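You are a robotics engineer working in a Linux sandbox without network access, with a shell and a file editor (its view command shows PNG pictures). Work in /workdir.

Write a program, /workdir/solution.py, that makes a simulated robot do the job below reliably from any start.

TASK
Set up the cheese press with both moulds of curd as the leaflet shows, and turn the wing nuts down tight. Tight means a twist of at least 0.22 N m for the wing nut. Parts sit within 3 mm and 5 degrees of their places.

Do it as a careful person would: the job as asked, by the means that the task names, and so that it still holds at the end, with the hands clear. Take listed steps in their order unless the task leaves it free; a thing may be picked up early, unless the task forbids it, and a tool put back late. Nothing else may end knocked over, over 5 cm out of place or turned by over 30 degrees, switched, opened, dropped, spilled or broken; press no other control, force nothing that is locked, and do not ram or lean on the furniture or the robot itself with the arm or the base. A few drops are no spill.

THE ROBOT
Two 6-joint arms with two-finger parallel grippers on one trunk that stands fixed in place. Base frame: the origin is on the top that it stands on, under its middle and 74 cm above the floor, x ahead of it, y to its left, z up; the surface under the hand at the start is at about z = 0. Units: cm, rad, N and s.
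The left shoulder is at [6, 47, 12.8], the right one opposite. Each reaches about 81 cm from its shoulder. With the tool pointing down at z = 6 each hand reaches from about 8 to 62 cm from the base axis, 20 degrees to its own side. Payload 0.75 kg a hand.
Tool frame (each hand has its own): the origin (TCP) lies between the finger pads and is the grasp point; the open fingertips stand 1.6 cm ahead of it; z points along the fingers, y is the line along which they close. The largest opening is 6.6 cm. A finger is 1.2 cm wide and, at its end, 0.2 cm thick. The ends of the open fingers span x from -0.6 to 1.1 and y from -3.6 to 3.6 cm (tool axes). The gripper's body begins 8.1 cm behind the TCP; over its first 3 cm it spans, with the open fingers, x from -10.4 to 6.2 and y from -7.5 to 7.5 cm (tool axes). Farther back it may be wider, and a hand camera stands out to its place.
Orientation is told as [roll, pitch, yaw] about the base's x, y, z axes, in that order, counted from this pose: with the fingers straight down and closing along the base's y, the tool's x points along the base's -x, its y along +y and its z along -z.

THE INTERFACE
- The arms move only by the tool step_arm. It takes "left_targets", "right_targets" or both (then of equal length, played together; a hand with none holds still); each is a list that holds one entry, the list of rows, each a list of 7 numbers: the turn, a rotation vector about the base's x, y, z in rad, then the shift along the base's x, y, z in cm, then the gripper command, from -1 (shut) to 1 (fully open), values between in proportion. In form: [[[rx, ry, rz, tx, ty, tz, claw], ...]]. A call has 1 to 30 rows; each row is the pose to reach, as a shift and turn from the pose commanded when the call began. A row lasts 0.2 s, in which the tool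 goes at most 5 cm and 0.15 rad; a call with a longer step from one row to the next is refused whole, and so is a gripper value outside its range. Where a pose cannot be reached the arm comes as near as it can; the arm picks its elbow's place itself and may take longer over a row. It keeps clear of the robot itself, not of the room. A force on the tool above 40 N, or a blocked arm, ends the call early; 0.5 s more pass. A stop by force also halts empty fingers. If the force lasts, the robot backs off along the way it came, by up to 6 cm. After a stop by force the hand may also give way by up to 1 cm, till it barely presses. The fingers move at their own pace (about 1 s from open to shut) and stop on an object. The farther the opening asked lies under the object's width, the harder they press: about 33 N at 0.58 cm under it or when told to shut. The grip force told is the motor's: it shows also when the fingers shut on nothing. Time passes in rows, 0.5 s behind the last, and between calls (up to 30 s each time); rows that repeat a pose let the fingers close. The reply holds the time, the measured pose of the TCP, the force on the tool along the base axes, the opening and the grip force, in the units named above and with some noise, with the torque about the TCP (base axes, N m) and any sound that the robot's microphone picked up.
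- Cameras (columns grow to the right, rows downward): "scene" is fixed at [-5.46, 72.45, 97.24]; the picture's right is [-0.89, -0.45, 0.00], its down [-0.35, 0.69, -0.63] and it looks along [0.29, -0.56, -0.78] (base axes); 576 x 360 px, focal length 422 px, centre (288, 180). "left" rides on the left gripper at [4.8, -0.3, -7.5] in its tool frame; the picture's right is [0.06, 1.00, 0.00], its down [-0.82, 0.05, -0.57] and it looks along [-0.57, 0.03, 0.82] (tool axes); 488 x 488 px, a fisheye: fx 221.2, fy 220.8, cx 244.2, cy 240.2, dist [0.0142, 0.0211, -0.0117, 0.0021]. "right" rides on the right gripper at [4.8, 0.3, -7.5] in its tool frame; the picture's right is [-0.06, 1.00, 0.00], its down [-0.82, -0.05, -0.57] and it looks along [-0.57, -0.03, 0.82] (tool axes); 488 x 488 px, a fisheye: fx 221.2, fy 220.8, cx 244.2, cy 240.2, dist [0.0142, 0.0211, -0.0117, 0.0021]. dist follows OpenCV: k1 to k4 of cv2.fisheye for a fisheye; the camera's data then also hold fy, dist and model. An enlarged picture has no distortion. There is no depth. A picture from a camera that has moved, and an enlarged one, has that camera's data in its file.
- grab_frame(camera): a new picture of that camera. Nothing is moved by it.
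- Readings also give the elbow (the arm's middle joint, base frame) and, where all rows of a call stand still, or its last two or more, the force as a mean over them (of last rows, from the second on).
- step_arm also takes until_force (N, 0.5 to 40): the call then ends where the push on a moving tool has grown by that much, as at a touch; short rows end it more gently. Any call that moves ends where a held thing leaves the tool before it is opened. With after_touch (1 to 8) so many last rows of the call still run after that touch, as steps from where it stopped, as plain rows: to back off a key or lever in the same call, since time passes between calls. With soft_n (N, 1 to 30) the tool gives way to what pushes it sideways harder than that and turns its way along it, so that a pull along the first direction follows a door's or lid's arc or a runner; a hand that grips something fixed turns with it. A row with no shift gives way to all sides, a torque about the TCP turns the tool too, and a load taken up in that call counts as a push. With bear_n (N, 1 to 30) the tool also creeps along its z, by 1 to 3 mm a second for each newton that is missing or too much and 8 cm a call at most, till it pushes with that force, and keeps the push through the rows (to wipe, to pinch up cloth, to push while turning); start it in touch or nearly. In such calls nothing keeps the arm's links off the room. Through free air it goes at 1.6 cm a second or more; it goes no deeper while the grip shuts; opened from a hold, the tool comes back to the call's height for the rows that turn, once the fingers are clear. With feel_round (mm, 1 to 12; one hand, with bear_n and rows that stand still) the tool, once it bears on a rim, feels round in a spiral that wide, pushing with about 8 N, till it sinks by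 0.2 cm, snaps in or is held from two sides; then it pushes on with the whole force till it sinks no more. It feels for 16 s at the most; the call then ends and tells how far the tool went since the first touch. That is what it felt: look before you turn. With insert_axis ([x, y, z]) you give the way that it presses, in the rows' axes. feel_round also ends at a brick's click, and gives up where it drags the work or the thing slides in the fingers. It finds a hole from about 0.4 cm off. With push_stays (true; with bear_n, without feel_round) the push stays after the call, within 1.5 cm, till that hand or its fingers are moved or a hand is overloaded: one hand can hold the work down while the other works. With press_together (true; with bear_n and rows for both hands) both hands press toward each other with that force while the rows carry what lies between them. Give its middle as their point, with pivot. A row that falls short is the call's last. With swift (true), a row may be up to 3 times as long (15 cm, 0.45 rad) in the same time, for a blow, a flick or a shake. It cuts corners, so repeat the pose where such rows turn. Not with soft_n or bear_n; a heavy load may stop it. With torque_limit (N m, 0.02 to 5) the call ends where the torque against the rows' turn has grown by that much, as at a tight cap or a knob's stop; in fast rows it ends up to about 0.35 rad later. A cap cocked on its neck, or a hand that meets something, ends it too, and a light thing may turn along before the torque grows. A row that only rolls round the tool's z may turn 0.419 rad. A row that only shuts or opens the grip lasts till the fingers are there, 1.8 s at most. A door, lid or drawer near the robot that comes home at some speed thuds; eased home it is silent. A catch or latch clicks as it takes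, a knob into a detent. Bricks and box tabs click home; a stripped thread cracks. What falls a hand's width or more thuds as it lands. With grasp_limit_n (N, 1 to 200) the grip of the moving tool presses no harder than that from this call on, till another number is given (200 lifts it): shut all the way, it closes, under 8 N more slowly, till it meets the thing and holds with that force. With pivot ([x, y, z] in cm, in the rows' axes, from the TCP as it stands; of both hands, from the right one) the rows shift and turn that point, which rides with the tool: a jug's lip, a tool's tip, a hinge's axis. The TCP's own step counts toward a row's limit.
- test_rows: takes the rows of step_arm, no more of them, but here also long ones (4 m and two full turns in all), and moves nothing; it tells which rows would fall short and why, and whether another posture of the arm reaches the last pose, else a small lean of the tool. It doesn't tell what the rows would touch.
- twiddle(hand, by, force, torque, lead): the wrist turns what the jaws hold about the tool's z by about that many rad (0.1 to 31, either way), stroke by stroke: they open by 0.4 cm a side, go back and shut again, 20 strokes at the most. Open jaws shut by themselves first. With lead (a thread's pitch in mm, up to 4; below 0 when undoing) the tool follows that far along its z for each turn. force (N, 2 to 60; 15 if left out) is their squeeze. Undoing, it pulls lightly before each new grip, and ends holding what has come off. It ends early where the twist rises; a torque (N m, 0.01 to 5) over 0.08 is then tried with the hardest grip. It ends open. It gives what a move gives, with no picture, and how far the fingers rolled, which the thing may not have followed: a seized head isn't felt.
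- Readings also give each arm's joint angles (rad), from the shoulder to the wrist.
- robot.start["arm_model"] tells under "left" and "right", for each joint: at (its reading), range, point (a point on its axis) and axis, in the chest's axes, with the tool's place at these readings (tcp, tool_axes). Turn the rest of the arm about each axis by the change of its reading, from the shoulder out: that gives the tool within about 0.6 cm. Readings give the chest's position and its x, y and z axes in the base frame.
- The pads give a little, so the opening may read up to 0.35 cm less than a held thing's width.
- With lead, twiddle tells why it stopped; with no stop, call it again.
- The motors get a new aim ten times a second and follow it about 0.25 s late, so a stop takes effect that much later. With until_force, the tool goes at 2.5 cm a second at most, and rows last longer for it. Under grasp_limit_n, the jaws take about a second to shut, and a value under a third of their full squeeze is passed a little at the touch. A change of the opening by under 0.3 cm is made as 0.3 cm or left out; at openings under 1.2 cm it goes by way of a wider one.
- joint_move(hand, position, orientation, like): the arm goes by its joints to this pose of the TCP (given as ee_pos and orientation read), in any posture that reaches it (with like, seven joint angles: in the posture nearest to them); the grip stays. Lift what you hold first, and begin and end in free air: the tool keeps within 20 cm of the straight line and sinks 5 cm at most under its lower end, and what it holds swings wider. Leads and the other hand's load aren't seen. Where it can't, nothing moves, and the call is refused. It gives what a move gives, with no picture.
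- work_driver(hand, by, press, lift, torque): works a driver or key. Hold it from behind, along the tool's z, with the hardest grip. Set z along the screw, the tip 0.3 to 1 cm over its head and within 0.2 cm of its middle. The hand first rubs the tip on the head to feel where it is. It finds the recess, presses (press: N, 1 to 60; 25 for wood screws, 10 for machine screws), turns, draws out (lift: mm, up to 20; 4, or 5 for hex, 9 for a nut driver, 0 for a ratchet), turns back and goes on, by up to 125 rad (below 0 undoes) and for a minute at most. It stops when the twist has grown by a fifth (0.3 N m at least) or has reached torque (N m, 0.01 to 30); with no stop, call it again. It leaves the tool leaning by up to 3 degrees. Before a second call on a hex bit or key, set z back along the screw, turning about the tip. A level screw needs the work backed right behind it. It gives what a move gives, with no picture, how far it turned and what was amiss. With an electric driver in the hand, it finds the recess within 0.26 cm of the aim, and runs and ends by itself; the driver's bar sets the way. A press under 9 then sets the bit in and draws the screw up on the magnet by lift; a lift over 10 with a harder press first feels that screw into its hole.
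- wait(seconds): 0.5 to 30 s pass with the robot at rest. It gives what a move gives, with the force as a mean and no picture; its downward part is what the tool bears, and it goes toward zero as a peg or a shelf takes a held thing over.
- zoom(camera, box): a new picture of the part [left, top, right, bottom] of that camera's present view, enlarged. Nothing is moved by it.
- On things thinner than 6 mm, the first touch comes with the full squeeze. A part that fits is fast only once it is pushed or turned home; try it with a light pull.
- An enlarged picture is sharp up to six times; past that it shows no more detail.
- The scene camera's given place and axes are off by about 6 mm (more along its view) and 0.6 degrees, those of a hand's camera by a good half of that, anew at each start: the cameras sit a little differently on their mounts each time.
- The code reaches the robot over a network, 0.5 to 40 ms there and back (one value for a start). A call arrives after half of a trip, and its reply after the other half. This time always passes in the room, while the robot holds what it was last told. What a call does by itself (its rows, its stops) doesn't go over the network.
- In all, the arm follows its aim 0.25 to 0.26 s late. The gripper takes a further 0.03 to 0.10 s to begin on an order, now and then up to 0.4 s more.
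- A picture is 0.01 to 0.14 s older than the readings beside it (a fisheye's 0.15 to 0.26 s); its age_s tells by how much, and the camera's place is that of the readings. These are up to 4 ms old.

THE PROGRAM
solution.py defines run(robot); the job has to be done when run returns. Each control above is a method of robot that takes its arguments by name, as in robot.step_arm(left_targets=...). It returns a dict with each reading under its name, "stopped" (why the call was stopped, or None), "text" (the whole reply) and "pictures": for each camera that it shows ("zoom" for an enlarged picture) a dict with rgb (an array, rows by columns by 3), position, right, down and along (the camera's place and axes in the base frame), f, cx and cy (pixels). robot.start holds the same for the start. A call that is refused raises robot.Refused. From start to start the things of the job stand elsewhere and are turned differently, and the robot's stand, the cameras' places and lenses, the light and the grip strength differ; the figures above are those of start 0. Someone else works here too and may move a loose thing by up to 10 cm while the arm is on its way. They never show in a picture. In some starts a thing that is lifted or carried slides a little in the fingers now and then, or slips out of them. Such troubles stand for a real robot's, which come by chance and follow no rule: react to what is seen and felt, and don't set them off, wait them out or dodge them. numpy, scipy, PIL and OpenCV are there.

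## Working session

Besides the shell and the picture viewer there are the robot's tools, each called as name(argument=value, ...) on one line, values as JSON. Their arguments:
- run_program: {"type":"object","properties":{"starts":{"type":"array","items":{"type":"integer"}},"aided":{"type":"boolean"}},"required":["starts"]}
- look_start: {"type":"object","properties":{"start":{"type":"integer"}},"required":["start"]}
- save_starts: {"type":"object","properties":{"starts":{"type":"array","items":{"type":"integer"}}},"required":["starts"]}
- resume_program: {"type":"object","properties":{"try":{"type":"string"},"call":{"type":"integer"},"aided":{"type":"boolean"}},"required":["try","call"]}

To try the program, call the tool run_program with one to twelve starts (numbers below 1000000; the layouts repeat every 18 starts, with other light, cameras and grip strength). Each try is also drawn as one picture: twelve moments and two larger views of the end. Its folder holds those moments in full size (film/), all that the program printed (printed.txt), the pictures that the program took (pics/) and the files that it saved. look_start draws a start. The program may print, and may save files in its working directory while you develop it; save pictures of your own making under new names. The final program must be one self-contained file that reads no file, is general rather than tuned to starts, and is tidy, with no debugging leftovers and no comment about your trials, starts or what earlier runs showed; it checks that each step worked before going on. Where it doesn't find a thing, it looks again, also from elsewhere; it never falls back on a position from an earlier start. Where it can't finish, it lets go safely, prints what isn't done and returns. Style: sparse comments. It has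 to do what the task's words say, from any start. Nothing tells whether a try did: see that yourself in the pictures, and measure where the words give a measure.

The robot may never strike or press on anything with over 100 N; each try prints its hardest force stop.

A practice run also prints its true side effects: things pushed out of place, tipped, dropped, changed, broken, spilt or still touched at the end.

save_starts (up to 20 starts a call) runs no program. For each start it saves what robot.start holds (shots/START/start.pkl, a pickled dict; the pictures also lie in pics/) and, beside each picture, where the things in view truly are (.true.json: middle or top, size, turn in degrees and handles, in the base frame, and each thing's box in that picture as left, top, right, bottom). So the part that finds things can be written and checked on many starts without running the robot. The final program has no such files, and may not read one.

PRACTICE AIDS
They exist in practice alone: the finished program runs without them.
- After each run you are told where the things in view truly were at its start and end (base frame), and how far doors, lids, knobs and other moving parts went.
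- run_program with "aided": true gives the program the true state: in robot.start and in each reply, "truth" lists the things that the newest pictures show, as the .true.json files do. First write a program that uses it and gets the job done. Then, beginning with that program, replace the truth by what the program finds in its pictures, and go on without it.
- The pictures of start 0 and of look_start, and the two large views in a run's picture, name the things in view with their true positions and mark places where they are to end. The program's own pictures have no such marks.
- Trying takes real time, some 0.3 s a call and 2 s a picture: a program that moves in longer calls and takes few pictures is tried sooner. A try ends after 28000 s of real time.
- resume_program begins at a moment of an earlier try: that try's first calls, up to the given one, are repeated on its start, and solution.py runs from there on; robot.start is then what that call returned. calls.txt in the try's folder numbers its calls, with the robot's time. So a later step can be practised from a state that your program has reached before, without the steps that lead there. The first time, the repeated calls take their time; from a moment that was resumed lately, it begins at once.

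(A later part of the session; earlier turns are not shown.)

```bash
cd /workdir && cat src/h_job.py
```

```text
# ---------------------------------------------------------------- the job

TIGHT, THREAD, PITCH, ROLL_FRICTION, REGRIP_COST = 0.22, 0.65, 0.15, 0.09, 3.0
PROBES = [np.zeros(3)] * 3 + [0.17 * turn(UP * k * np.pi / 3)[:, 0] for k in (0, 2, 4, 1, 3, 5)]
# For a seated part: the least share of its outline that has to show, and the most that it may seem off in cm and degrees.
SEATED = {PAN: (0.7, 0.42, 1.1), MOULD: (0.42, 0.5, 6), FOLLOWER: (0.6, 0.7, 10), BAR: (0.55, 0.5, 4),
          SPRING: (0.45, 0.9, 10), COLLAR: (0.65, 0.6, 8)}


def nearest_turn(pose, period, like):
    """The pose turned about its axis, as far as its symmetry lets it, to be like another."""
    angle = yaw_of(inv(pose) @ like)
    return pose @ flat(0, 0, 0, angle - (wrap(angle, period) if period else 0))


class Job(Bench):
    def __init__(self, robot):
        super().__init__(robot)
        self.shunned = []

    def place_of(self, seat):
        return (np.eye(4) if seat.base is None else self.rig.press if seat.base is PRESS else seat.base.pose) @ seat.place

    def choose(self, part, seat):
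        """A way to take the part, and where to bring it: to its seat, or to a place where it is taken anew."""
        shape, target, shunned = part.shape, self.place_of(seat), self.shunned
        space = Space(self.things(part))
        plans = takings(self.arms, space, shape, part.pose, shunned)
        fallen = tilt_of(part.pose) > 0.5
        best, stop = cheapest([] if fallen else plans, space, shape, seat, target, shunned), seat
        places = list(space.free_places(shape)) if plans and best.cost > plans[0].cost + REGRIP_COST + 1 else []
        for first, second in itertools.product(self.arms, self.arms):
            own = [p for p in plans if p.arm is first]
            if not own or not within_reach(second, target):
                continue
            for rank, place in enumerate(handy(places, {first, second}, part.pose[:3, 3], target[:3, 3])[:40]):
                limit = best.cost - REGRIP_COST
                if limit < own[0].cost + 0.3 * rank:
                    break
                onward = cheapest(takings([second], space, shape, place, shunned, (0, 15, -15)),
                                  space, shape, seat, target, shunned, limit - own[0].cost)
                if onward.arm is not None:
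                    there = cheapest(own, space, shape, Seat(None, place), place, shunned, limit - onward.cost)
                    if there.arm is not None:
                        best, stop = there._replace(cost=there.cost + onward.cost + REGRIP_COST), Seat(None, place)
        return self.turn_round(part, plans, space, places) if fallen and best.cost > 22 + 10 * (shape is BAR) else (best, stop)

    def turn_round(self, part, plans, space, places):
        """A way to lay a fallen part down anew, turned so that it can be set upright from there."""
        shape, best, stop = part.shape, Plan(np.inf), None
        tilt = min(shape.rests[1:], key=lambda rest: abs(rest - tilt_of(part.pose)), default=0)
        for arm in {p.arm for p in plans}:
            own, spots = [p for p in plans if p.arm is arm], handy(places, [arm], part.pose[:3, 3])
            for place, swing in itertools.product(spots[:24:3], (0, 0.8, -0.8, 1.6, -1.6)):
                x, y, _ = arm.chain.shoulder - place[:3, 3]
                seat = Seat(None, shifted(laid(shape, tilt, np.arctan2(x, -y) + swing), place[:3, 3]))
                there = cheapest(own, space, shape, seat, seat.place, self.shunned, best.cost)
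                if there.arm and any(tilt_of(p.take) < rad(135) for p in takings([arm], space, shape, seat.place, [])):
                    best, stop = there, seat
        return best, stop

    def approach(self, part, seat):
        """Bring an open hand over the part and see it from close by."""
        shape = part.shape
        chosen, stop = self.choose(part, seat)
        if chosen.arm is None:
            part.found = False
            raise Trouble(f"no hand can bring the {shape.name} to its place")
        arm, width, known = chosen.arm, chosen.grip.width + chosen.grip.spare, chosen.take @ chosen.hold
        say("plan", shape.name, arm.side, chosen.cost, chosen.grip.width, "lean", 180 - np.degrees(tilt_of(chosen.hold)), 180 - np.degrees(tilt_of(chosen.take)), f"relay {stop.place[:2, 3]}" * (stop is not seat), chosen.take[:3, 3])  #D
        try:
            self.travel(arm, shifted(chosen.take, UP * (depth_round(shape, known, chosen.take, width) + LOOK - 1)))
        except Trouble:
            self.shunned.append((arm, chosen.take))
            raise
        if abs(arm.width - width) > 0.25:
            arm.grip(width)
        self.recheck(arm.look(), part)
        seen = min((nearest_turn(pose, shape.period, known) for pose in readings(shape, part.pose)),
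                   key=lambda pose: norm(gap(pose, known)[:3]))
        self.shunned += [(arm, chosen.take)] * (not part.found)
        if not part.found or norm(gap(seen, known) * (4, 4, 4, 1, 1, 1)) > 1.8:
            raise Trouble(f"the {shape.name} is not where it was")
        take = off_table(seen @ inv(chosen.hold), width, skimmed(shape, seen))
        return chosen._replace(take=take, hold=inv(take) @ seen), stop

    def lift_clear(self, arm):
        space, load = Space(self.things()), arm.load and (arm.load.shape, arm.hold)
        for _ in range(6):
            arm.rise(2.2)
            if arm.stopped or space.room(arm.pose, arm.width, load).min() > 0.9:
                return

    def take(self, part, chosen):
        arm, grip = chosen.arm, chosen.grip
        depth = depth_round(part.shape, part.pose, chosen.take, arm.width)
        arm.move(shifted(chosen.take, UP * (depth + 1.5)), speed=1.5)
        for z in np.linspace(depth + 0.6, 1.2, int(depth / 1.2) + 1):
            arm.move(shifted(chosen.take, UP * z), speed=0.6)
        arm.poise(chosen.take, 0.45)
        if arm.height_over(chosen.take) < 1.1:
            arm.settle(chosen.take, 0.08, tries=3)
        for _ in range(3):
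            if 0.08 < arm.height_over(chosen.take) < 1.1:
                arm.sink(arm.height_over(chosen.take))
        miss = gap(arm.pose, chosen.take)[3:]
        say("take", miss)  #D
        if norm(miss[:2]) > 0.45 or miss[2] > 0.4:
            self.shunned.append((arm, chosen.take))
            arm.relax()
            arm.rise(depth + 2)
            raise Trouble(f"the fingers did not get round the {part.shape.name}")
        hold = inv(arm.pose) @ chosen.take @ chosen.hold
        hold[1, 3] = chosen.hold[1, 3]
        arm.grip(0, grip.force)
        arm.load, arm.grasp, arm.hold, part.pose = part, grip, hold, None
        self.lift_clear(arm)
        self.feel_load(arm)

    def feel_load(self, arm):
        """See how the part lies in the fingers now."""
        shape = arm.load.shape
        if not arm.holds():
            raise Trouble(f"the {shape.name} slipped out of the fingers")
        guess = arm.pose @ arm.hold
        picture = arm.look_at(shape, guess)
        axes = np.kron(np.eye(2), picture.tool[:3, :3])
        spin = 0.01 if not shape.period else 8 if shape is NUT and arm.grasp is not BY_WINGS else 2
        slant = 12 if shape is NUT and tilt_of(arm.hold) < 2.6 else 1
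        pivot = jacobian(lambda d: gap(nudged(picture.tool, axes @ d) @ arm.hold, guess), 6)[1]
        spread = pivot @ spread_of((slant, max(3, slant / 2), max(spin, slant)), (0.25, 0.08, 0.25)) @ pivot.T
        pose, _, share, n = fit(picture, shape, guess, spread, WIDE)
        worth = merit(picture, shape, pose, share, ())
        if worth < 0.7:
            start = home_in(picture, shape, guess, 6 * spread, np.array((6, 4, 3, 2)) * picture.focal[0] / 221)
            other, _, share, n = fit(picture, shape, start, 3 * spread, WIDE)
            pose, worth = max((pose, worth), (other, merit(picture, shape, other, share, ())), key=lambda f: f[1])
        say("hold", shape.name, arm.width, worth, n, np.degrees(gap(inv(picture.tool) @ pose, arm.hold)[:3]), gap(inv(picture.tool) @ pose, arm.hold)[3:])  #D
        snap("hold", picture, (shape, pose))  #D
        if worth < 0.45 or abs(arm.width - arm.grasp.width) > 0.5:
            raise Trouble(f"the {shape.name} does not lie well in the fingers")
        arm.hold = inv(picture.tool) @ pose

    def sight_seat(self, arm, seat, closely=None):
        """The seat's pose as this hand's camera sees it from here."""
        if seat.base is None:
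            return seat.place
        shape, pose = (PRESS, self.rig.press) if seat.base is PRESS else (seat.base.shape, seat.base.pose)
        others, picture = self.others(seat.base), arm.look()
        spread = camera_spread(picture, pose, 0.5, 0.25) + (0 if shape is PRESS else spread_of(0.5, 0.1))
        pose, cov, share, n = fit(picture, shape, pose, spread, WIDE[3:], others)
        say("seat", shape.name, share, n, (pose @ seat.place - self.place_of(seat))[:3, 3])  #D
        snap("seat", picture, (shape, pose, others))  #D
        if share < 0.45:
            raise Trouble(f"the {shape.name} was not seen clearly")
        if closely:
            picture = arm.look(apply(pose @ seat.place, UP * seat.entry), closely)
            closer, _, share, n = fit(picture, shape, pose, 2 * cov + spread_of(0.1, 0.04), WIDE[3:], others)
            say(" close", share, n, (closer @ seat.place - pose @ seat.place)[:3, 3])  #D
            snap("close", picture, (shape, closer, others))  #D
            pose = closer if share > 0.5 else pose
        return pose @ seat.place

    def vantage(self, arm, hover):
        """A pose near hover from which a large load hides little of the press."""
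        lens, space, shape = self.rig.lenses[arm.side], Space(self.things()), arm.load.shape

        def seen(T):
            q, over_rods = arm.solve(T), arm.solve(shifted(T, UP * max(0, ROD_TIP + 4 - T[2, 3])), margin=0.02)
            if q is None or over_rods is None or space.room(T, arm.width, (shape, arm.hold)).min() < 1.5:
                return -1
            lens.pose = arm.camera(q)
            return len(lens.outline(PRESS, self.rig.press, [(T @ arm.hold, shape.solids), *self.others(PRESS)]))

        aside = [shifted(hover, self.rig.press[:3, 1] * y + UP * z) for z in (0, 3) for y in (5, -5)]
        return max([hover] + aside, key=seen)

    def line_up(self, arm, goal, seat):
        """Hold the part just over the mouth of its seat."""
        shape, entry = arm.load.shape, shifted(goal, UP * seat.entry)
        arm.move(arm.over(entry, 1.8), speed=1.5)
        arm.poise(entry, 0.75)
        if seat.base is not None:
            arm.settle(entry, 0.045, arm.hold[:3, 3], 0.05 / shape.radius if shape.radius > 4 else 0.03)
        arm.strain = np.zeros(6)

    def bear_down(self, arm, goal, seat, near):
        """Go down in short steps till the part rests. Below the neck it is left to be guided."""
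        behind = 0.0
        while (height := arm.height_over(goal)) > (-0.3 if seat.entry < 1 else 0.1) and not arm.stopped:
            at_mouth = height > seat.entry - 0.5
            if behind > (0.22 if height < near or at_mouth and arm.force[2] > 8 else 0.8):
                break
            drop = 0.3 if at_mouth else np.clip(height / 2, 0.25, 0.55)
            steered = 0 < seat.neck < height
            arm.move(shifted(goal, UP * (height - drop)) if steered else shifted(arm.pose, -UP * drop), speed=0.3)
            behind = max(0.0, behind + drop + arm.height_over(goal) - height)
            say("  down", behind, apply(arm.pose, arm.hold[:3, 3]) - apply(goal, arm.hold[:3, 3]), arm.height_over(goal), arm.force, arm.stopped or "")  #D

    def lower(self, arm, goal, seat):
        """Bring the part down till it rests; True if that is in its seat."""
        self.line_up(arm, goal, seat)
        arm.sink(arm.height_over(goal) - max(0, seat.entry - 0.25))
        say("entry", seat.entry, np.degrees(gap(arm.pose, goal)[:3]), apply(arm.pose, arm.hold[:3, 3]) - apply(goal, arm.hold[:3, 3]), arm.force)  #D
        near = min(0.6, seat.entry / 2) or 0.6
        self.bear_down(arm, goal, seat, near)
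        return arm.height_over(goal) < near or seat.base is None

    def slide_in(self, arm, goal, seat):
        """Set the pan with one corner into its recess, and draw that to the recess's corner so that the rest drops in."""
        def draw(way, beyond):
            arm.move(shifted(arm.pose, way * (beyond - way @ gap(arm.pose, goal)[3:]) - 0.2 * UP), speed=0.25)
            say("after", arm.height_over(goal), apply(arm.pose, arm.hold[:3, 3]) - apply(goal, arm.hold[:3, 3]), arm.force, arm.stopped or "", pan_truth(arm))  #D

        along, across = ((goal @ arm.hold)[:3, :2] * (1, np.sign(inv(arm.hold)[1, 3]))).T
        along *= np.sign(along @ (arm.chain.shoulder - goal[:3, 3]))
        self.lower(arm, shifted(goal, -0.35 * (along + across)), seat)
        say("before", arm.side, arm.height_over(goal), arm.force, pan_truth(arm))  #D
        draw(across, 1.35)
        draw(along, 0.85)
        arm.relax()
        draw(across, 1.35)
        self.bear_down(arm, goal, seat, 1)
        say("pressed", arm.height_over(goal), arm.force, pan_truth(arm))  #D
        return arm.height_over(goal) < 0.35

    def centre_stack(self, arm):
        """The play of pan, mould and follower adds up, so draw a follower that is in to its line in the press."""
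        for _ in range(4):
            foot = apply(arm.pose, arm.hold[:3, 3])
            miss = min(((apply(self.rig.press, (*at, 0)) - foot) * (1, 1, 0) for at in RINGS), key=norm)
            say("centre", miss, arm.force, stack_truth(arm))  #D
            if not 0.13 < norm(miss) < 0.8 or not arm.move(shifted(arm.pose, 0.8 * miss), speed=0.2):
                return
        say("centred", arm.force, stack_truth(arm))  #D

    def start_thread(self, arm, goal, seat):
        """Set the nut on the rod and turn it; True if a pull then shows that the thread holds it."""
        foot = arm.hold[:3, 3]  #D
        self.line_up(arm, goal, seat)
        for _ in range(7):
            arm.sink(0.35)
            say("  sink", apply(arm.pose, foot) - apply(goal, foot), arm.force, arm.strain * 1e3, nuts(self))  #D
            if arm.strain[1] > 0.011 or arm.height_over(goal) < 0:
                break
        arm.roll(2.8 - arm.wound, torque_limit=0.15)
        say("first", arm.q[5], apply(arm.pose, foot) - apply(goal, foot), arm.force, arm.torque, arm.stopped or "", nuts(self))  #D
        arm.relax()
        height = arm.height_over(goal)
        arm.sink(-0.5)
        arm.sink(-0.4)
        say("pull", arm.height_over(goal) - height, arm.force, arm.width, nuts(self))  #D
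        return arm.holds() and arm.height_over(goal) < height + 0.3

    def give(self, arm, seat):
        """Carry the part to its seat and put it in, still holding it; gives the seat's pose as it was seen."""
        shape = arm.load.shape
        for probe in PROBES:
            planned = arm.hold
            T = giving(arm, Space(self.things()), shape, arm.grasp, planned, seat, self.place_of(seat), self.shunned)[1]
            if T is None:
                break
            hover = arm.over(T, seat.entry + LOOK)
            large = shape.radius > 4
            self.travel(arm, self.vantage(arm, hover) if large and seat.base is PRESS else hover)
            self.feel_load(arm)
            if norm(gap(arm.hold, planned) * (8, 8, 8, 1, 1, 1)) > 0.6:
                continue
            hold = as_set(shape, arm.hold, seat)
            place = self.sight_seat(arm, seat, None if large else 2 * shape.radius + 3)
            goal = shifted(nearest_turn(place, None if screwed(shape, seat) else shape.period, T @ hold) @ inv(hold), probe)
            if large:
                arm.move(arm.over(goal, seat.entry + LOOK), speed=2)
            put = {NUT: self.start_thread, PAN: self.slide_in}.get(shape, self.lower) if seat.base is PRESS else self.lower
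            done = put(arm, goal, seat)
            arm.relax()
            if done and arm.holds():
                if shape is FOLLOWER and seat.base is not None:
                    self.centre_stack(arm)
                return place
            say("blocked", arm.height_over(goal))  #D
            arm.rise(seat.entry + 2.5 - arm.height_over(goal))
            self.feel_load(arm)
        raise Trouble(f"the {shape.name} did not go into its place")

    def let_go(self, arm, seat):
        part, width = arm.load, arm.grasp.width + RELEASE
        part.pose, arm.load = arm.pose @ arm.hold, None
        arm.grip(width)
        if abs(arm.pose[2, 1]) > 0.3:
            arm.move(arm.pose @ frame(-3.5 * UP), speed=1)
        arm.rise(max(seat.entry + 1, depth_round(part.shape, part.pose, arm.pose, width) + 2))
        say("left", stack_truth(arm))  #D
        if seat.base is None:
            part.found = tilt_of(part.pose) < 0.15
            part.pose = flat(*part.pose[:2, 3], 0, yaw_of(part.pose))

    def tighten(self, arm):
        """Creep on with the hardest grip till that is about to slip; gives the greatest twist that was reached."""
        arm.grip(0, 200)
        width, twists = arm.width, [0.0]
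        for _ in range(18):
            arm.roll(0.03)
            twists.append(arm.torque[2])
            steady = np.convolve(twists, (0.5, 0.5), "valid")
            say("  creep", "%.3f %.3f" % (arm.q[5], (arm.aimed - arm.q)[5]), arm.width, arm.torque[2], nuts(self))  #D
            if steady[-1] > 0.36 or steady[-1] < steady.max() - 0.04 > 0.2 or arm.width < width - 0.07:
                break
        arm.aim([ROLL_JOINT * (arm.q - arm.aimed)] * 2)
        return steady.max() - ROLL_FRICTION

    def find_wings(self, arm, place):
        """Lift the hand off the nut on a rod and turn it to the wings anew; gives the place of that rod."""
        arm.grip(arm.width + 0.5)
        arm.rise(place[2, 3] + 5.5 - arm.pose[2, 3])
        arm.grip(6.6)
        picture = arm.look_at(NUT, place)
        pose, worth = max((spot(picture, NUT, shifted(place, UP * z), 0.6) for z in (0.1, 0.5, 0.9)), key=lambda found: found[1])
        say("wings", worth, pose[:3, 3], np.degrees(wrap(yaw_of(arm.pose) + np.pi / 2 - yaw_of(pose), np.pi)), nuts(self))  #D
        snap("wings", picture, (NUT, pose))  #D
        if worth < 0.5:
            raise Trouble("the wing nut is not on its rod")
        arm.roll(wrap(arm.wound + yaw_of(arm.pose) + np.pi / 2 - yaw_of(pose), np.pi) - arm.wound)
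        return flat(*pose[:2, 3], place[2, 3])

    def grip_wings(self, arm, foot):
        """Shut the hand on the nut on a rod, with the pads level with the wings."""
        hold = hold_of(NUT, BY_WINGS, 0)
        goal = flat(*foot, yaw_of(arm.pose @ hold)) @ inv(hold)
        for _ in range(3):
            if norm(gap(goal, arm.pose)[3:] * (1, 1, 0.6)) > 0.25:
                arm.move(goal, speed=0.6)
        say("grip", gap(arm.pose, goal)[3:], np.degrees(gap(arm.pose, goal)[:3]))  #D
        arm.grip(0, 20)

    def run_down(self, arm, place):
        """Turn the nut on, half a turn at a time, till it is tight."""
        def on_wings():
            return abs(arm.width - BY_WINGS.width) < 0.15

        turned, free = 0.0, True
        for _ in range(32):
            if free and on_wings():
                arm.grip(6.6)
                if arm.wound > 0.4:
                    arm.roll(-np.pi)
            else:
                place = self.find_wings(arm, place)
            self.grip_wings(arm, place[:3, 3] + UP * max(0, THREAD - PITCH * turned / (2 * np.pi)))
            if on_wings():
                start = arm.wound
                free = arm.roll(2 - start, 0.14 if turned < 6.5 * np.pi else 0.055, torque_limit=0.12)
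                turned += arm.wound - start
                say("stroke", turned / np.pi, arm.pose[:3, 3], arm.width, arm.torque[2], arm.force, nuts(self))  #D
                if not free and on_wings() and self.tighten(arm) > TIGHT:
                    return
        raise Halt("the wing nut did not get tight")

    def sits_right(self, part, seat):
        """Compare the part with its seat in fresh pictures; a shallow seat is looked at from two sides."""
        shape, place = part.shape, self.place_of(seat)
        if shape is NUT or norm(part.pose[:2, 3] - place[:2, 3]) > 2.5:
            return part.seated
        arm, shallow, misses = (self.active or self.arms)[0], seat.entry < 1, []
        (least, length, angle), (model, aside) = SEATED[shape], (RIM, 1.5) if shape is PAN else (shape, 11)
        for yaw in [None] * (part.found and not shallow) + [-2.2 * arm.sign, 0, -1.1 * arm.sign]:
            if yaw is not None and not self.view(arm, place[:3, 3] - aside * turn(UP * yaw)[:, 0], place[2, 3] + 13, yaw):
                continue
            with contextlib.suppress(Trouble):
                seen = nearest_turn(self.sight_seat(arm, seat) if shallow else place, shape.period, part.pose)
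                picture, others = arm.look_at(shape, seen), self.others(part)
                spread = spread_of((3, 3, 2 if shape.period else 0.01), 0.3)
                pose, _, share, n = fit(picture, model, seen, spread, WIDE[3:], others)
                say("placed", shape.name, share, n, np.degrees(gap(pose, seen)[:3]), gap(pose, seen)[3:], truly(self, part, seen))  #D
                snap("placed", picture, (model, pose, others))  #D
                misses += [gap(pose, seen)] * bool(share > least and n > 20)
            miss = np.mean(misses if shallow else misses[-1:], 0) if len(misses) > shallow else np.full(6, np.inf)
            if norm(miss[3:]) < length and norm(miss[:2]) < rad(angle):
                part.pose = shifted(nearest_turn(place, shape.period, part.pose), miss[3:] * (0.7, 0.7, 0))
                part.found = part.seated = True
                return True
        part.found = False
        return False

    def put_aside(self, arm):
        part, space = arm.load, Space(self.things())
        places = handy(space.free_places(part.shape), [arm], *[arm.pose[:3, 3]] * 4)[:30]
        for hold, place in itertools.product((arm.hold, hold_of(part.shape, arm.grasp, 0)), places):
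            seat = Seat(None, place)
            T = giving(arm, space, part.shape, arm.grasp, hold, seat, place, self.shunned)[1]
            if T is not None:
                self.travel(arm, arm.over(T, LOOK))
                self.lower(arm, T, seat)
                arm.relax()
                self.let_go(arm, seat)
                part.found = False
                return

    def recover(self):
        """Put down what a hand holds, or note where it was lost."""
        for arm in [arm for arm in self.arms if arm.load]:
            for _ in range(3):
                for step in (self.lift_clear, self.put_aside):
                    with contextlib.suppress(Trouble):
                        if arm.load and arm.holds():
                            step(arm)
            if arm.load and arm.holds():
                raise Trouble(f"there is no place to put the {arm.load.shape.name} down")
            if arm.load:
                arm.load.pose, arm.load.found, arm.load = flat(*apply(arm.pose, arm.hold[:3, 3])[:2]), False, None

    def bring(self, part, seat):
        chosen, stop = self.approach(part, seat)
        self.take(part, chosen)
        place = self.give(chosen.arm, stop)
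        try:
            if screwed(part.shape, stop):
                part.found = False
                self.run_down(chosen.arm, place)
                part.found = part.seated = True
        finally:
            self.let_go(chosen.arm, stop)

    def install(self, part, seat):
        for _ in range(14):
            if self.sits_right(part, seat):
                keep(self)  #D
                return
            self.seek([part])
            try:
                self.bring(part, seat)
            except Trouble as trouble:
                say("trouble", trouble)  #D
                self.recover()
                keep(self)  #D
        raise Trouble(f"the {part.shape.name} could not be put in its place")

    def install_all(self, shape, seats):
        """Share the parts of one kind out among their seats so that they are easiest to bring there."""
        parts = [part for part in self.parts if part.shape is shape]
        self.seek(parts)
        costs = np.array([[min(99, self.choose(part, seat)[0].cost) for seat in seats] for part in parts])
        if np.trace(costs) > np.trace(costs[::-1]):
            parts, costs = parts[::-1], costs[::-1]
        for i in np.argsort(np.diag(costs)):
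            self.install(parts[i], seats[i])
        return parts

    def work(self):
        for arm in self.arms:
            arm.wake()
            self.park(arm)
        for arm in self.arms[::-1]:
            self.calibrate(arm)
        self.find_leaflet()
        self.seek(self.parts)
        keep(self)  #D
        pan, = self.install_all(PAN, [Seat(PRESS, flat(0, 0, 1.8), BASE_TOP - 1.8)])
        moulds = self.install_all(MOULD, [Seat(pan, flat(*at, 0.4), 0.4) for at in RINGS])
        self.install_all(FOLLOWER, [Seat(mould, flat(0, 0, 3), 2.2) for mould in moulds])
        for shape, places, z in ((BAR, [AXIS], 9.2), (SPRING, RODS, 11.2), (COLLAR, RODS, 14.3), (NUT, RODS, 15.3)):
            self.install_all(shape, [Seat(PRESS, flat(*at, z), ROD_TIP - z, SHOULDER - z) for at in places])

    def wind_up(self):
        """Let go, take the hands clear and tell what is left to do."""
        with contextlib.suppress(Trouble):
            self.recover()
        for arm in list(self.active):
            with contextlib.suppress(Trouble):
                if arm.load:
                    arm.move(shifted(arm.pose, -UP * lowest(arm.pose @ arm.hold, arm.load.shape.solids)), speed=0.4, until_force=8)
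                    self.let_go(arm, Seat(None, None))
            with contextlib.suppress(Trouble):
                self.park(arm)
        undone = collections.Counter(part.shape.name for part in self.parts if not part.seated)
        print("Not in place: " + ", ".join(f"{n} x {name}" for name, n in undone.items()) if undone
              else "The press is set up and both wing nuts are tight.")
```

```bash
cd /workdir && cat src/g_bench.py src/f_plan.py
```

```text
# ---------------------------------------------------------------- the bench

class Part:
    def __init__(self, shape):
        self.shape, self.pose = shape, None
        self.found = self.seated = False


class Bench:
    """Knows what stands where, and moves the hands about among it."""
    VIEWS = ((15, 24), (32, 24), (28, 44), (42, 16), (10, 6), (36, 0), (10, 32), (44, 38), (22, 56), (22, 34))
    GLOVE = Shape("hand", [circle(1, 0, 4)], HAND + fingers(6.6))

    def __init__(self, robot):
        self.rig = Rig(robot)
        self.arms, self.active, self.card, self.grey = self.rig.arms, [], None, {}
        self.parts = [Part(s) for s in (PAN, BAR, FOLLOWER, FOLLOWER, MOULD, MOULD, SPRING, SPRING, COLLAR, COLLAR, NUT, NUT)]
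        self.stand = Shape("stand", [circle(1, 0, 4)], [drum(6, 0, 12, (-1, 0)), drum(4, 12, 45, (-3, 0))] + [
            drum(r, 0, z, arm.chain.shoulder[:2]) for arm in self.arms for r, z in ((10, 1.5), (6.5, 18))])

    def things(self, *without):
        known = [(np.eye(4), self.stand), (self.rig.press if self.rig.guess.any() else None, PRESS), (self.card, CARD)]
        known += [(part.pose, part.shape) for part in self.parts if part not in without]
        return [(pose, shape) for pose, shape in known if pose is not None and shape not in without]

    def known(self, *without):
        return self.things(*without, *(part for part in self.parts if not part.found))

    def others(self, *without):
        """What may hide a thing from the camera."""
        held = [(arm.pose @ arm.hold, arm.load.shape) for arm in self.arms if arm.load not in (None, *without)]
        return [(pose, shape.solids) for pose, shape in self.known(*without) + held]

    def travel(self, arm, goal, *without):
        for other in self.arms:
            if other is not arm and other in self.active:
                self.park(other)
        if arm not in self.active or np.abs(arm.aimed - arm.q).max() > 0.07:
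            arm.wake()
        self.active = [arm]
        self.go(arm, goal, *without)

    def go(self, arm, goal, *without):
        q = arm.solve(goal, margin=0.03)
        if q is None:
            raise Trouble("a pose is out of reach")
        space = Space(self.things(*without) + [(other.pose, self.GLOVE) for other in self.arms if other is not arm])
        for _ in range(2):
            if not all(arm.follow(leg, 2.4 if arm.load else 3.6) for leg in route(arm, q, space)):
                raise Trouble(f"the {arm.side} hand was stopped on its way")
            if norm(gap(goal, arm.pose) * (10, 10, 10, 1, 1, 1)) < 2:
                return
            arm.wake()
        raise Trouble(f"the {arm.side} hand did not get there")

    def park(self, arm):
        self.go(arm, hand_pose(arm.chain.shoulder * (1, 1, 0) + (16, 3 * arm.sign, 28), 0))
        self.active = [other for other in self.active if other is not arm]

    def view(self, arm, point, height, yaw=0.0, lean=0.0):
        """A picture from above a point, or from as near to that as the arm gets; or None."""
        place = np.r_[point[:2], height] + (4 - height * np.tan(lean)) * np.array([np.cos(yaw), np.sin(yaw), 0])
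        outward = (place - arm.chain.shoulder) * (1, 1, 0)
        space = Space(self.things())
        for pull in range(0, 30, 2):
            T = hand_pose(place + pull * outward / norm(outward) * np.sign(25 - norm(outward)), yaw, lean)
            if arm.solve(T, margin=0.12) is not None and space.room(T, 6.6).min() > 2.5:
                with contextlib.suppress(Trouble):
                    self.travel(arm, T)
                    if arm.claw < 1:
                        arm.grip(6.6)
                    return arm.look()
                break
        return None

    def calibrate(self, arm):
        """Learn the arm's errors, and the press's place, from several sides."""
        rig, sign = self.rig, arm.sign
        self.view(arm, (20, sign * 4), 28)
        picture = arm.look(apply(arm.pose, UP / 2), 10)
        picture.blockers = []
        pose, cov, share, _ = fit(picture, finger_outline(arm.width), picture.tool,
                                  camera_spread(picture, picture.tool, 0.6, 0.5), (24, 18) + WIDE)
        say("fingers", share, gap(pose, picture.tool)[3:])  #D
        if share > 0.5:
            rig.note(picture, None, pose, cov)
        for x, y, yaw in ((20, 4, 0), (28, 4, 0), (24, 12, 1.4), (12, 4, 0), (36, 8, 0.5), (22, -8, 1.2), (24, 22, 0)):
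            picture = self.view(arm, (x, sign * y), 28, -sign * yaw)
            sighting = picture and find_press(picture)
            if sighting:
                break
        else:
            raise Trouble("the press was not found")
        pose, cov = sighting
        if not rig.guess.any():
            rig.assume(pose)
        rig.note(picture, PRESS, pose @ flat(0, 0, 0, np.pi * (pose[:3, 0] @ rig.press[:3, 0] < 0)), cov)
        sightings = 0
        for y, z, yaw, lean in ((10, 24, 1.2, 0), (4, 22, 2.4, 0), (2, 22, 0.1, 0), (4, 21, 0.7, -0.3), (16, 21, 1.5, 0),
                                (-6, 22, 1.3, 0.45), (6, 25, 1.9, 0), (0, 25, 0.5, 0.2), (8, 24, 0, 0)):
            picture = self.view(arm, rig.press[:2, 3] + (0, sign * y), z, -sign * yaw, lean)
            if picture is None:
                continue
            spread = camera_spread(picture, rig.press, 1.5, 1)
            pose, cov, share, n = fit(picture, PRESS, rig.press, spread, WIDE)
            if share < 0.78:
                pose = home_in(picture, PRESS, rig.press, spread + spread_of(2.5, 0.5))
                pose, cov, share, n = fit(picture, PRESS, pose, spread, WIDE)
            say("sight", share, n, gap(pose, rig.press)[3:])  #D
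            if share > 0.72 and n > 100:
                rig.note(picture, PRESS, pose, cov)
                sightings += 1
            if sightings == 6:
                return
        if sightings < 3:
            raise Trouble(f"the {arm.side} hand's camera could not be matched to the press")

    def find_leaflet(self):
        for arm, y in itertools.product(self.arms, (26, 44, 8)):
            with contextlib.suppress(Trouble):
                self.travel(arm, hand_pose((20, arm.sign * y, 28), 0, 0.85))
                self.card = find_card(arm.look())
            if self.card is not None:
                return

    def plausible(self, picture, part, pose, shown):
        shape, others, grey = part.shape, self.others(part), self.grey[picture.arm]
        return (in_view(picture, shape, pose, others) > shown and coloured_like(picture, shape, pose, grey, others)
                and (shape is not NUT or pose[2, 3] > 2.3 or on_bare_table(picture, shape, pose, grey, others)))

    def confirm(self, picture, part, guess, reach, shown=0.3):
        """Find a standing part near a guess; small parts have to show in an enlarged picture too."""
        shape, others = part.shape, self.others(part)
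        needed = {NUT: 0.58, PAN: 0.62, BAR: 0.78}.get(shape, 0.7)
        pose, worth = spot(picture, shape, guess, reach, others)
        taken = Space(self.known(part)).points
        if worth < needed - 0.18 or norm(taken - pose[:3, 3], axis=1).min() < 1.2 or not self.plausible(picture, part, pose, shown):
            return False
        rough = worth  #D
        if shape.radius < 4:
            picture = picture.arm.look(apply(pose, shape.middle), 2 * shape.radius + 3)
            pose, worth = spot(picture, shape, pose, 0.4, others)
        say("confirm", shape.name, apply(pose, shape.middle), np.degrees(yaw_of(pose)), rough, worth, truly(self, part, pose))  #D
        if shown < 0.5: snap("confirm", picture, (shape, pose, others))  #D
        if worth > needed:
            part.pose, part.found = flat(*pose[:2, 3], np.clip(pose[2, 3], -0.15, 0.15), yaw_of(pose)), True
        return worth > needed

    def patch(self, picture, part, middle):
        return Patch(picture, part.shape, middle, self.grey[picture.arm], self.known(part))

    def examine(self, arm, part, guess, anew):
        """Make out in a close picture how a fallen part lies."""
        shape, others, middle = part.shape, self.others(part), apply(guess, part.shape.middle)
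        picture = arm.look(middle, 2 * shape.radius + 4) if shape.radius < 4 else arm.look()
        patch, guesses, reach = self.patch(picture, part, middle), [guess], 0.6 + 0.1 * shape.radius
        if anew:
            place = np.r_[middle[:2], max(0, lowest(guess, shape.solids))]
            guesses += [pose for pose, _ in likely_poses(picture, patch, place, reach, others)[:4]]
        P = Space(self.known(part)).points
        near = norm(P[:, :2] - middle[:2], axis=1).min() < shape.radius
        ways = (False,) if lowest(guess, shape.solids) > 1 else (True, False) if near else (True,)
        found = [(*size_up(picture, patch, pose, reach, others, level), 0.08 * (not level)) for pose in guesses for level in ways]
        pose, worth, doubt = max(found, key=lambda entry: entry[1] - entry[2])
        say("sized", shape.name, apply(pose, shape.middle), np.degrees(yaw_of(pose)), np.degrees(tilt_of(pose)), worth, doubt, patch.overlap(pose), truly(self, part, pose))  #D
        snap("sized", picture, (shape, pose, others))  #D
        sunk = min(solid.outside(apply(inv(pose), P)).min() for solid in shape.solids) < -0.7
        if shape is MOULD and anew and tilt_of(pose) > 0.8:
            pose = right_way_round(picture, pose, others)
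        if pose is not None and worth - doubt > 0.6 and not sunk and self.plausible(picture, part, pose, 0.3):
            part.pose, part.found = pose, True

    def recheck(self, picture, part):
        """See from close by that a part is still there, else look round for it."""
        self.grey.setdefault(picture.arm, Chart(picture, 0, self.others()).grey)
        part.found = False
        if standing(part.pose):
            self.confirm(picture, part, part.pose, 1.2)
        else:
            self.examine(picture.arm, part, part.pose, False)
        self.review(picture)

    def review(self, picture):
        """Look in a fresh picture for the parts that are missing."""
        for shape in dict.fromkeys(part.shape for part in self.parts if self.missing(part)):
            chart = Chart(picture, shape.height / 2, self.others())
            self.grey[picture.arm] = chart.grey
            for guess in seeds(chart, shape):
                wanted = [part for part in self.parts if part.shape is shape and self.missing(part)]
                taken = any(part.found and part.pose is not None and part.shape is shape
                            and norm(part.pose[:2, 3] - guess[:2, 3]) < shape.radius + 1 for part in self.parts)
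                if wanted and not taken and picture.scale(guess[:3, 3]) > 4.4:
                    part = min(wanted, key=lambda p: 99 if p.pose is None else norm(p.pose[:2, 3] - guess[:2, 3]))
                    self.confirm(picture, part, guess, min(5, 1 + 0.8 * shape.radius), 0.7)

    def rummage(self, picture, part, point):
        """Look for a part that may have fallen over or onto something: round a point, and wherever its colour shows."""
        shape, others, tries = part.shape, self.others(part), []
        P = Space(self.known(part, self.stand, CARD)).points
        leads = [guess[:3, 3] for guess in seeds(Chart(picture, min(shape.radius, shape.height / 2), others), shape)]
        for cell in grid(range(-9, 10, 3), range(-9, 10, 3)) + point[:2]:
            heights = np.r_[0, P[norm(P[:, :2] - cell, axis=1) < 1.2, 2]]
            leads += [np.r_[cell, z] for z in {heights[heights < top].max().round(1) for top in (8.5, 11.5)}]
        for lead in leads:
            patch = self.patch(picture, part, lead + shape.middle)
            if patch.signs[24:72, 24:72].mean() > 0.04:
                tries += [(pose, score - 0.1 * (lead[2] > 1)) for pose, score in likely_poses(picture, patch, lead, 1.5, others)[:3]
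                          if self.plausible(picture, part, pose, 0.4)]
        done = []
        for pose, score in sorted(tries, key=lambda entry: -entry[1]):
            middle = apply(pose, shape.middle)
            if not part.found and len(done) < 4 and score > 0.9 and all(norm(middle - other) > 1.5 for other in done):
                say("lead", middle, np.degrees(tilt_of(pose)), score)  #D
                done.append(middle)
                self.examine(picture.arm, part, pose, True)

    def missing(self, part):
        return not part.found and all(arm.load is not part for arm in self.arms)

    def seek(self, parts):
        """Look from place after place till these parts are found, first where one of them was last."""
        views = [(arm, np.array([x, arm.sign * y]), yaw) for yaw in (0, 1.3) for some in (self.VIEWS[:3], self.VIEWS[3:])
                 for arm in self.arms for x, y in some]
        for last in [part.pose for part in parts if not part.found and part.pose is not None][:1]:
            arms = sorted(self.arms, key=lambda arm: norm(last[:3, 3] - arm.chain.shoulder) - 8 * (arm in self.active))
            views.sort(key=lambda view: norm(view[1] - last[:2, 3]) + 5 * (view[0] is not arms[0]) + 10 * view[2])
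            views[:0] = [(arms[0], last[:2, 3] + (x, 0), yaw) for x, yaw in ((0, 0.2), (-6, 1.0), (6, 2.2))]
        for arm, point, yaw in views:
            if all(part.found for part in parts):
                return
            picture = self.view(arm, point, 22 if yaw else 27, -arm.sign * yaw)
            if picture is not None:
                self.review(picture)
                for part in parts:
                    if not part.found and (yaw or part.pose is not None):
                        self.rummage(picture, part, point)
        lost = [part.shape.name for part in parts if not part.found]
        if lost:
            raise Trouble("not found: " + ", ".join(lost))


# ---------------------------------------------------------------- planning

# Height of the fingertips on the part, its width there, the spare opening, the squeeze, and where and how it is taken.
Grip = collections.namedtuple("Grip", "tip width spare force y yaw", defaults=(0, 0))
BY_WINGS, EDGEWISE = Grip(0.8, 4.32, 1.4, 30, 0, np.pi / 2), Grip(-0.6, 2.0, 2.0, 40)
GRIPS = {PAN: [Grip(1.0, 0.28, 1.8, 30, 4.84, yaw) for yaw in (0, np.pi)], MOULD: [Grip(3.1, 5.8, 0.8, 20)],
         FOLLOWER: [Grip(2.5, 2.8, 1.8, 30)], BAR: [Grip(0.45, 3.6, 2.0, 40)], SPRING: [Grip(1.2, 2.15, 1.8, 20)],
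         COLLAR: [Grip(0.2, 2.55, 1.8, 30)],
         NUT: [BY_WINGS] + [Grip(0.25, 1.84, 1.6, 30, 0, yaw) for yaw in (0, 0.5, -0.5)]}
RELEASE, LOOK = 0.9, 3.5
# A part's place: on what (None for the table), where on that, and how high above it the part begins to engage
# and to be guided.
Seat = collections.namedtuple("Seat", "base place entry neck", defaults=(0, 0))
Plan = collections.namedtuple("Plan", "cost arm grip hold take", defaults=[None] * 4)


def hold_of(shape, grip, lean):
    """The part's pose in the tool's frame."""
    pad = frame((0 if grip is BY_WINGS else 0.25, 0, FINGERTIP - 0.5))
    height = grip.tip + 0.5 * (abs(np.cos(lean)) + abs(np.sin(lean)))
    side = frame(shape.middle, (np.pi / 2, 0, 0)) if grip is EDGEWISE else np.eye(4)
    return pad @ inv(side @ hand_pose((0, grip.y, height), grip.yaw, lean))


def depth_round(shape, pose, tool, width):
    """How far the fingers reach down past the part's top."""
    return apply(pose, shape.shell)[:, 2].max() - lowest(tool, fingers(round(width, 1)))


def off_table(tool, width, skim=False):
    """The tool's pose with the fingertips just clear of the table if they would touch it, or if they are to skim it."""
    clear = lowest(tool, fingers(round(width, 1))) - 0.12
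    return shifted(tool, -UP * clear) if skim or clear < 0 else tool


def skimmed(shape, pose):
    return shape is NUT and tilt_of(pose) > 1 and pose[2, 3] < 2


def readings(shape, pose):
    """The poses to plan a grasp by: either end of a fallen part may do as its top, and a fallen nut is taken level."""
    if tilt_of(pose) > 0.5 and shape in (SPRING, COLLAR, BAR):
        return [pose, upended(shape, pose)]
    return [pose @ flat(0, 0, 0, -np.arctan(pose[2, 0] / pose[2, 1])) if skimmed(shape, pose) else pose]


def screwed(shape, seat):
    return shape is NUT and seat.base is PRESS


def as_set(shape, hold, seat):
    """The hold to aim by. A nut is set on with the hand upright; on the table a part may rock the last bit by itself."""
    lean = np.pi - tilt_of(hold)
    spare = lean if screwed(shape, seat) else min(shape.rocks, lean - rad(30)) if standing(seat.place) else 0
    if spare <= 1e-3:
        return hold
    axis = np.cross(hold[:3, 2], -UP)
    level = nudged(hold, np.r_[spare * axis / norm(axis), 0, 0, 0])
    return level if screwed(shape, seat) else level @ frame(UP * lowest(inv(level) @ hold, shape.solids))


class Space:
    """The things that a hand has to keep clear of."""

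    def __init__(self, things):
        clouds = [apply(pose, shape.shell) for pose, shape in things]
        self.points, self.count = np.vstack(clouds), len(things)
        self.owner, self.squares = np.repeat(np.arange(self.count), [len(c) for c in clouds]), norm(self.points, axis=1) ** 2

    def room(self, tool, width, load=None):
        """The distance of each thing, and of the table, from the hand and what it holds."""
        room = np.r_[np.full(self.count, 9.0), lowest(tool, HAND) - 0.7]
        bodies = [(tool, solid, 0.5) for solid in HAND] + [(tool, solid, 0) for solid in fingers(round(min(width, 6.6), 1))]
        if load is not None:
            bodies += [(tool @ load[1], solid, 0) for solid in load[0].solids]
            room[-1] = min(room[-1], lowest(tool @ load[1], load[0].solids))
        for pose, solid, spare in bodies:
            middle = apply(pose, solid.middle)
            near = np.flatnonzero(self.squares - self.points @ (2 * middle) < (solid.radius + 3.5) ** 2 - middle @ middle)
            if len(near):
                np.minimum.at(room, self.owner[near], solid.outside((self.points[near] - pose[:3, 3]) @ pose[:3, :3]) - spare)
        return room

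    def free_places(self, shape):
        """Poses at which the part could stand on the table, each with the free margin round it."""
        P = np.unique(self.points[self.points[:, 2] < 12, :2].round(), axis=0)
        half = np.abs(shape.shell[:, :2]).max(0) if shape.radius > 4 else np.zeros(2)
        yaws = np.arange(0, 3.1, np.pi / (8 if half.any() else 2)) if shape.period else [0]
        for x, y, yaw in grid(range(9, 47, 3), range(-33, 34, 3), yaws):
            local = (P - (x, y)) @ turn(UP * yaw)[:2, :2]
            margin = norm((np.abs(local) - half).clip(0), axis=1).min() - shape.radius * (shape.radius < 4)
            if margin > 1.5 and x - abs(turn(UP * yaw)[0, :2]) @ half > 3:
                yield flat(x, y, 0, yaw), margin


def ways(arm, goal):
    """Ways to the goal that rise to some level and swing over, directly or by a detour; each is a list of legs."""
    def beside(q, angle, aside=0.0, drop=0.0):
        return arm.solve(shifted(arm.tool(q), turn(UP * angle) @ (10, aside, -drop)), q)

    angles, floor = np.arange(8) * np.pi / 4, min(arm.pose[2, 3], arm.tool(goal)[2, 3])
    for level in np.arange(floor, max(floor, 33) + 1, 3):
        up, down = arm.raised(arm.q, level), arm.raised(goal, level)
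        if up is None or down is None:
            continue
        start, end, climb = up[-1], down[-1], arm.tool(goal)[2, 3] - level
        home = arm.solve(hand_pose((24, arm.sign * 28, level), 0))
        detours = [[]] + [[beside(q, angle)] for q in (start, end) for angle in angles]
        if arm.load:
            detours += [[beside(end, angle, aside, max(0, climb)), beside(end, angle)] for angle in angles
                        for aside in ((0,) if climb > 4 else (15, -15))]
        detours += [] if home is None else [[home], [np.r_[home[:5], start[5]], np.r_[home[:5], end[5]]]]
        for stops in ([start, *vias, end] for vias in detours if all(q is not None for q in vias)):
            legs = [np.linspace(a, b, int(np.abs(b - a) @ (30, 30, 20, 12, 12, 7)) + 2)[1:] for a, b in zip(stops, stops[1:])]
            yield [leg for leg in (up[1:], *legs, down[-2::-1]) if len(leg)]


def route(arm, goal, space):
    """The shortest free way to the goal. A load is kept low, and off the press, where it can be."""
    load, ends = arm.load and (arm.load.shape, arm.hold), [arm.pose, arm.tool(goal)]
    allowed = [np.minimum(room, 0.7 * room) - 0.1 for room in (space.room(T, arm.width, load) for T in ends)]
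    floor, to_press = min(9, *(T[2, 3] for T in ends)) - 0.5, inv(arm.rig.press)

    @functools.cache
    def safe(q, margin):
        T = arm.tool(np.array(q))
        away = [norm(T[:2, 3] - E[:2, 3]) for E in ends]
        needed = np.minimum(margin, np.min([a + 0.4 * d for a, d in zip(allowed, away)], 0))
        return (T[2, 3] > floor and (arm.off_base(T) > 0 or min(away) < 1)
                and np.all(space.room(T, arm.width, load) > needed))

    def cost(legs):
        knots = np.vstack([arm.q, *legs])
        knots = knots[np.linspace(0, len(knots) - 1, 12).astype(int)]
        lengths = np.abs(np.diff(knots, axis=0)) @ (40, 40, 20, 5, 5, 3)
        if load:
            P = apply(to_press, [apply(arm.tool(q), arm.hold[:3, 3]) for q in (knots[1:] + knots[:-1]) / 2])
            lengths *= (0.4 + P[:, 2] / 6) * (1 + 2 * np.all(np.abs(P[:, :2]) < (15, 9), 1))
        return lengths.sum() + 4 * len(legs)

    options = sorted(ways(arm, goal), key=cost)
    for margin, legs in itertools.product((1.35 if load and load[0] is PAN else 2.2, 1.0), options):
        if all(safe(tuple(q), margin) for first in (2, 0, 1, 3) for leg in legs for q in leg[first::4]):
            return legs
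    raise Trouble("there is no free way for the hand")


def within_reach(arm, pose):
    return norm(pose[:3, 3] - arm.chain.shoulder) < 72


def stance(arm, space, pose, period, hold, width, rise, shunned, roll=0.0, needed=None):
    """The cost and tool pose of the best way to stand at a part's pose, with room to rise from there.

    At a pinch it will do that the arm can rise straight by what is needed, and has to draw in above that.
    """
    options, demands = [], [(0, rise, 0.09, 0.5)] + [(6, needed, 0.03, 0.3)] * bool(needed)
    for yaw in np.arange(0, 6.2, period or np.pi / 12):
        T = pose @ flat(0, 0, 0, yaw) @ inv(hold)
        if T[2, 2] > -0.5 or abs(T[2, 1]) > 0.72 or arm.off_base(T) < 0.25:
            continue
        for cost, height, margin, bend in demands:
            top = arm.solve(shifted(T, UP * height), margin=margin)
            q = None if top is None else arm.solve(T, top, margin)
            if q is not None and min(q[2], top[2]) > bend:
                cost += ((np.pi - tilt_of(T)) / 0.35) ** 2 + (T[2, 1] / 0.15) ** 2 + q[3] ** 2 + 0.5 / arm.off_base(T) ** 2
                cost += 0.05 * (arm.chain.signs[5] * q[5] - roll) ** 2 + 0.15 / (min(q[2], top[2]) - 0.2) ** 2
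                cost += sum(4 for other, S in shunned if other is arm and norm(gap(T, S) * (4, 4, 4, 1, 1, 1)) < 2.5)
                options.append((cost, T))
                break
    best, least = (np.inf, None), -0.3 if arm.load else 0.15
    for cost, T in sorted(options, key=lambda option: option[0]):
        if cost < best[0]:
            room = np.min([space.room(shifted(T, UP * z), width) for z in np.linspace(0, rise, 4)], 0)
            cost += np.sum((0.8 / (room.clip(0.05) + 0.1)) ** 2) if room.min() > least else np.inf
            best = min(best, (cost, T), key=lambda option: option[0])
    return best


def takings(arms, space, shape, pose, shunned, leans=(0, 10, -10, 20, -20, 30, -30, 40)):
    """The ways to take a part, the best first. One that lies on its side is taken with the hand leaning to its top."""
    plans, arms = [], [arm for arm in arms if within_reach(arm, pose)]
    grips = [EDGEWISE] if shape is BAR and abs(pose[2, 1]) > 0.7 else GRIPS[shape]
    for pose, arm, grip in itertools.product(readings(shape, pose), arms, grips):
        slants = [side * (tilt_of(pose) - rad(lean)) for side in (1, -1) for lean in (-30, -15, 0, 15, 25, 35, 42, 48, 54)]
        for lean in slants if tilt_of(pose) > 0.5 and grip is not EDGEWISE else rad(leans):
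            hold, width = hold_of(shape, grip, lean), grip.width + grip.spare
            cost, T = stance(arm, space, pose, shape.period, hold, width, shape.height - grip.tip + LOOK - 1, shunned)
            if T is not None:
                take = off_table(T, width, skimmed(shape, pose))
                plans.append(Plan(cost + (shape is NUT and grip is not BY_WINGS), arm, grip, inv(take) @ T @ hold, take))
    return sorted(plans, key=lambda p: p.cost)


def giving(arm, space, shape, grip, hold, seat, place, shunned):
    """The cost and tool pose of the best way to put a held part in a seat."""
    if screwed(shape, seat) and (grip is not BY_WINGS or tilt_of(hold) < rad(173) or norm(hold[:2, 3]) > 0.3):
        return np.inf, None
    rise, needed = (ROD_TIP - 1, None) if shape is PAN and seat.base is PRESS else (seat.entry + LOOK, seat.entry + 1)
    cost, T = stance(arm, space, place, None if screwed(shape, seat) else shape.period, as_set(shape, hold, seat),
                     grip.width + RELEASE, rise, shunned, -2.4 * screwed(shape, seat), needed)
    stretch = norm(place[:2, 3] - arm.chain.shoulder[:2]) - 52 if shape is COLLAR and seat.base else 0
    return cost + (max(0, stretch) / 3) ** 2, T


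def cheapest(plans, space, shape, seat, place, shunned, limit=np.inf):
    """The best of these ways to take a part, counting what it costs to put it in the seat."""
    best = Plan(limit)
    for p in plans:
        if p.cost < best.cost:
            cost = p.cost + giving(p.arm, space, shape, p.grip, p.hold, seat, place, shunned)[0]
            best = min(best, p._replace(cost=cost), key=lambda option: option.cost)
    return best


def handy(places, arms, *points):
    """The free places, ordered by how well they suit these arms and lie on the way between the points."""
    def cost(place):
        pose, margin = place
        reaches = [norm(pose[:2, 3] - arm.chain.shoulder[:2]) for arm in arms]
        return (sum(max(0, r - 44) ** 2 / 60 + max(0, 26 - r) ** 2 / 16 for r in reaches) + 8 / margin ** 2
                + 0.03 * sum(norm(pose[:2, 3] - point[:2]) for point in points))
    return [pose for pose, _ in sorted(places, key=cost)]
```

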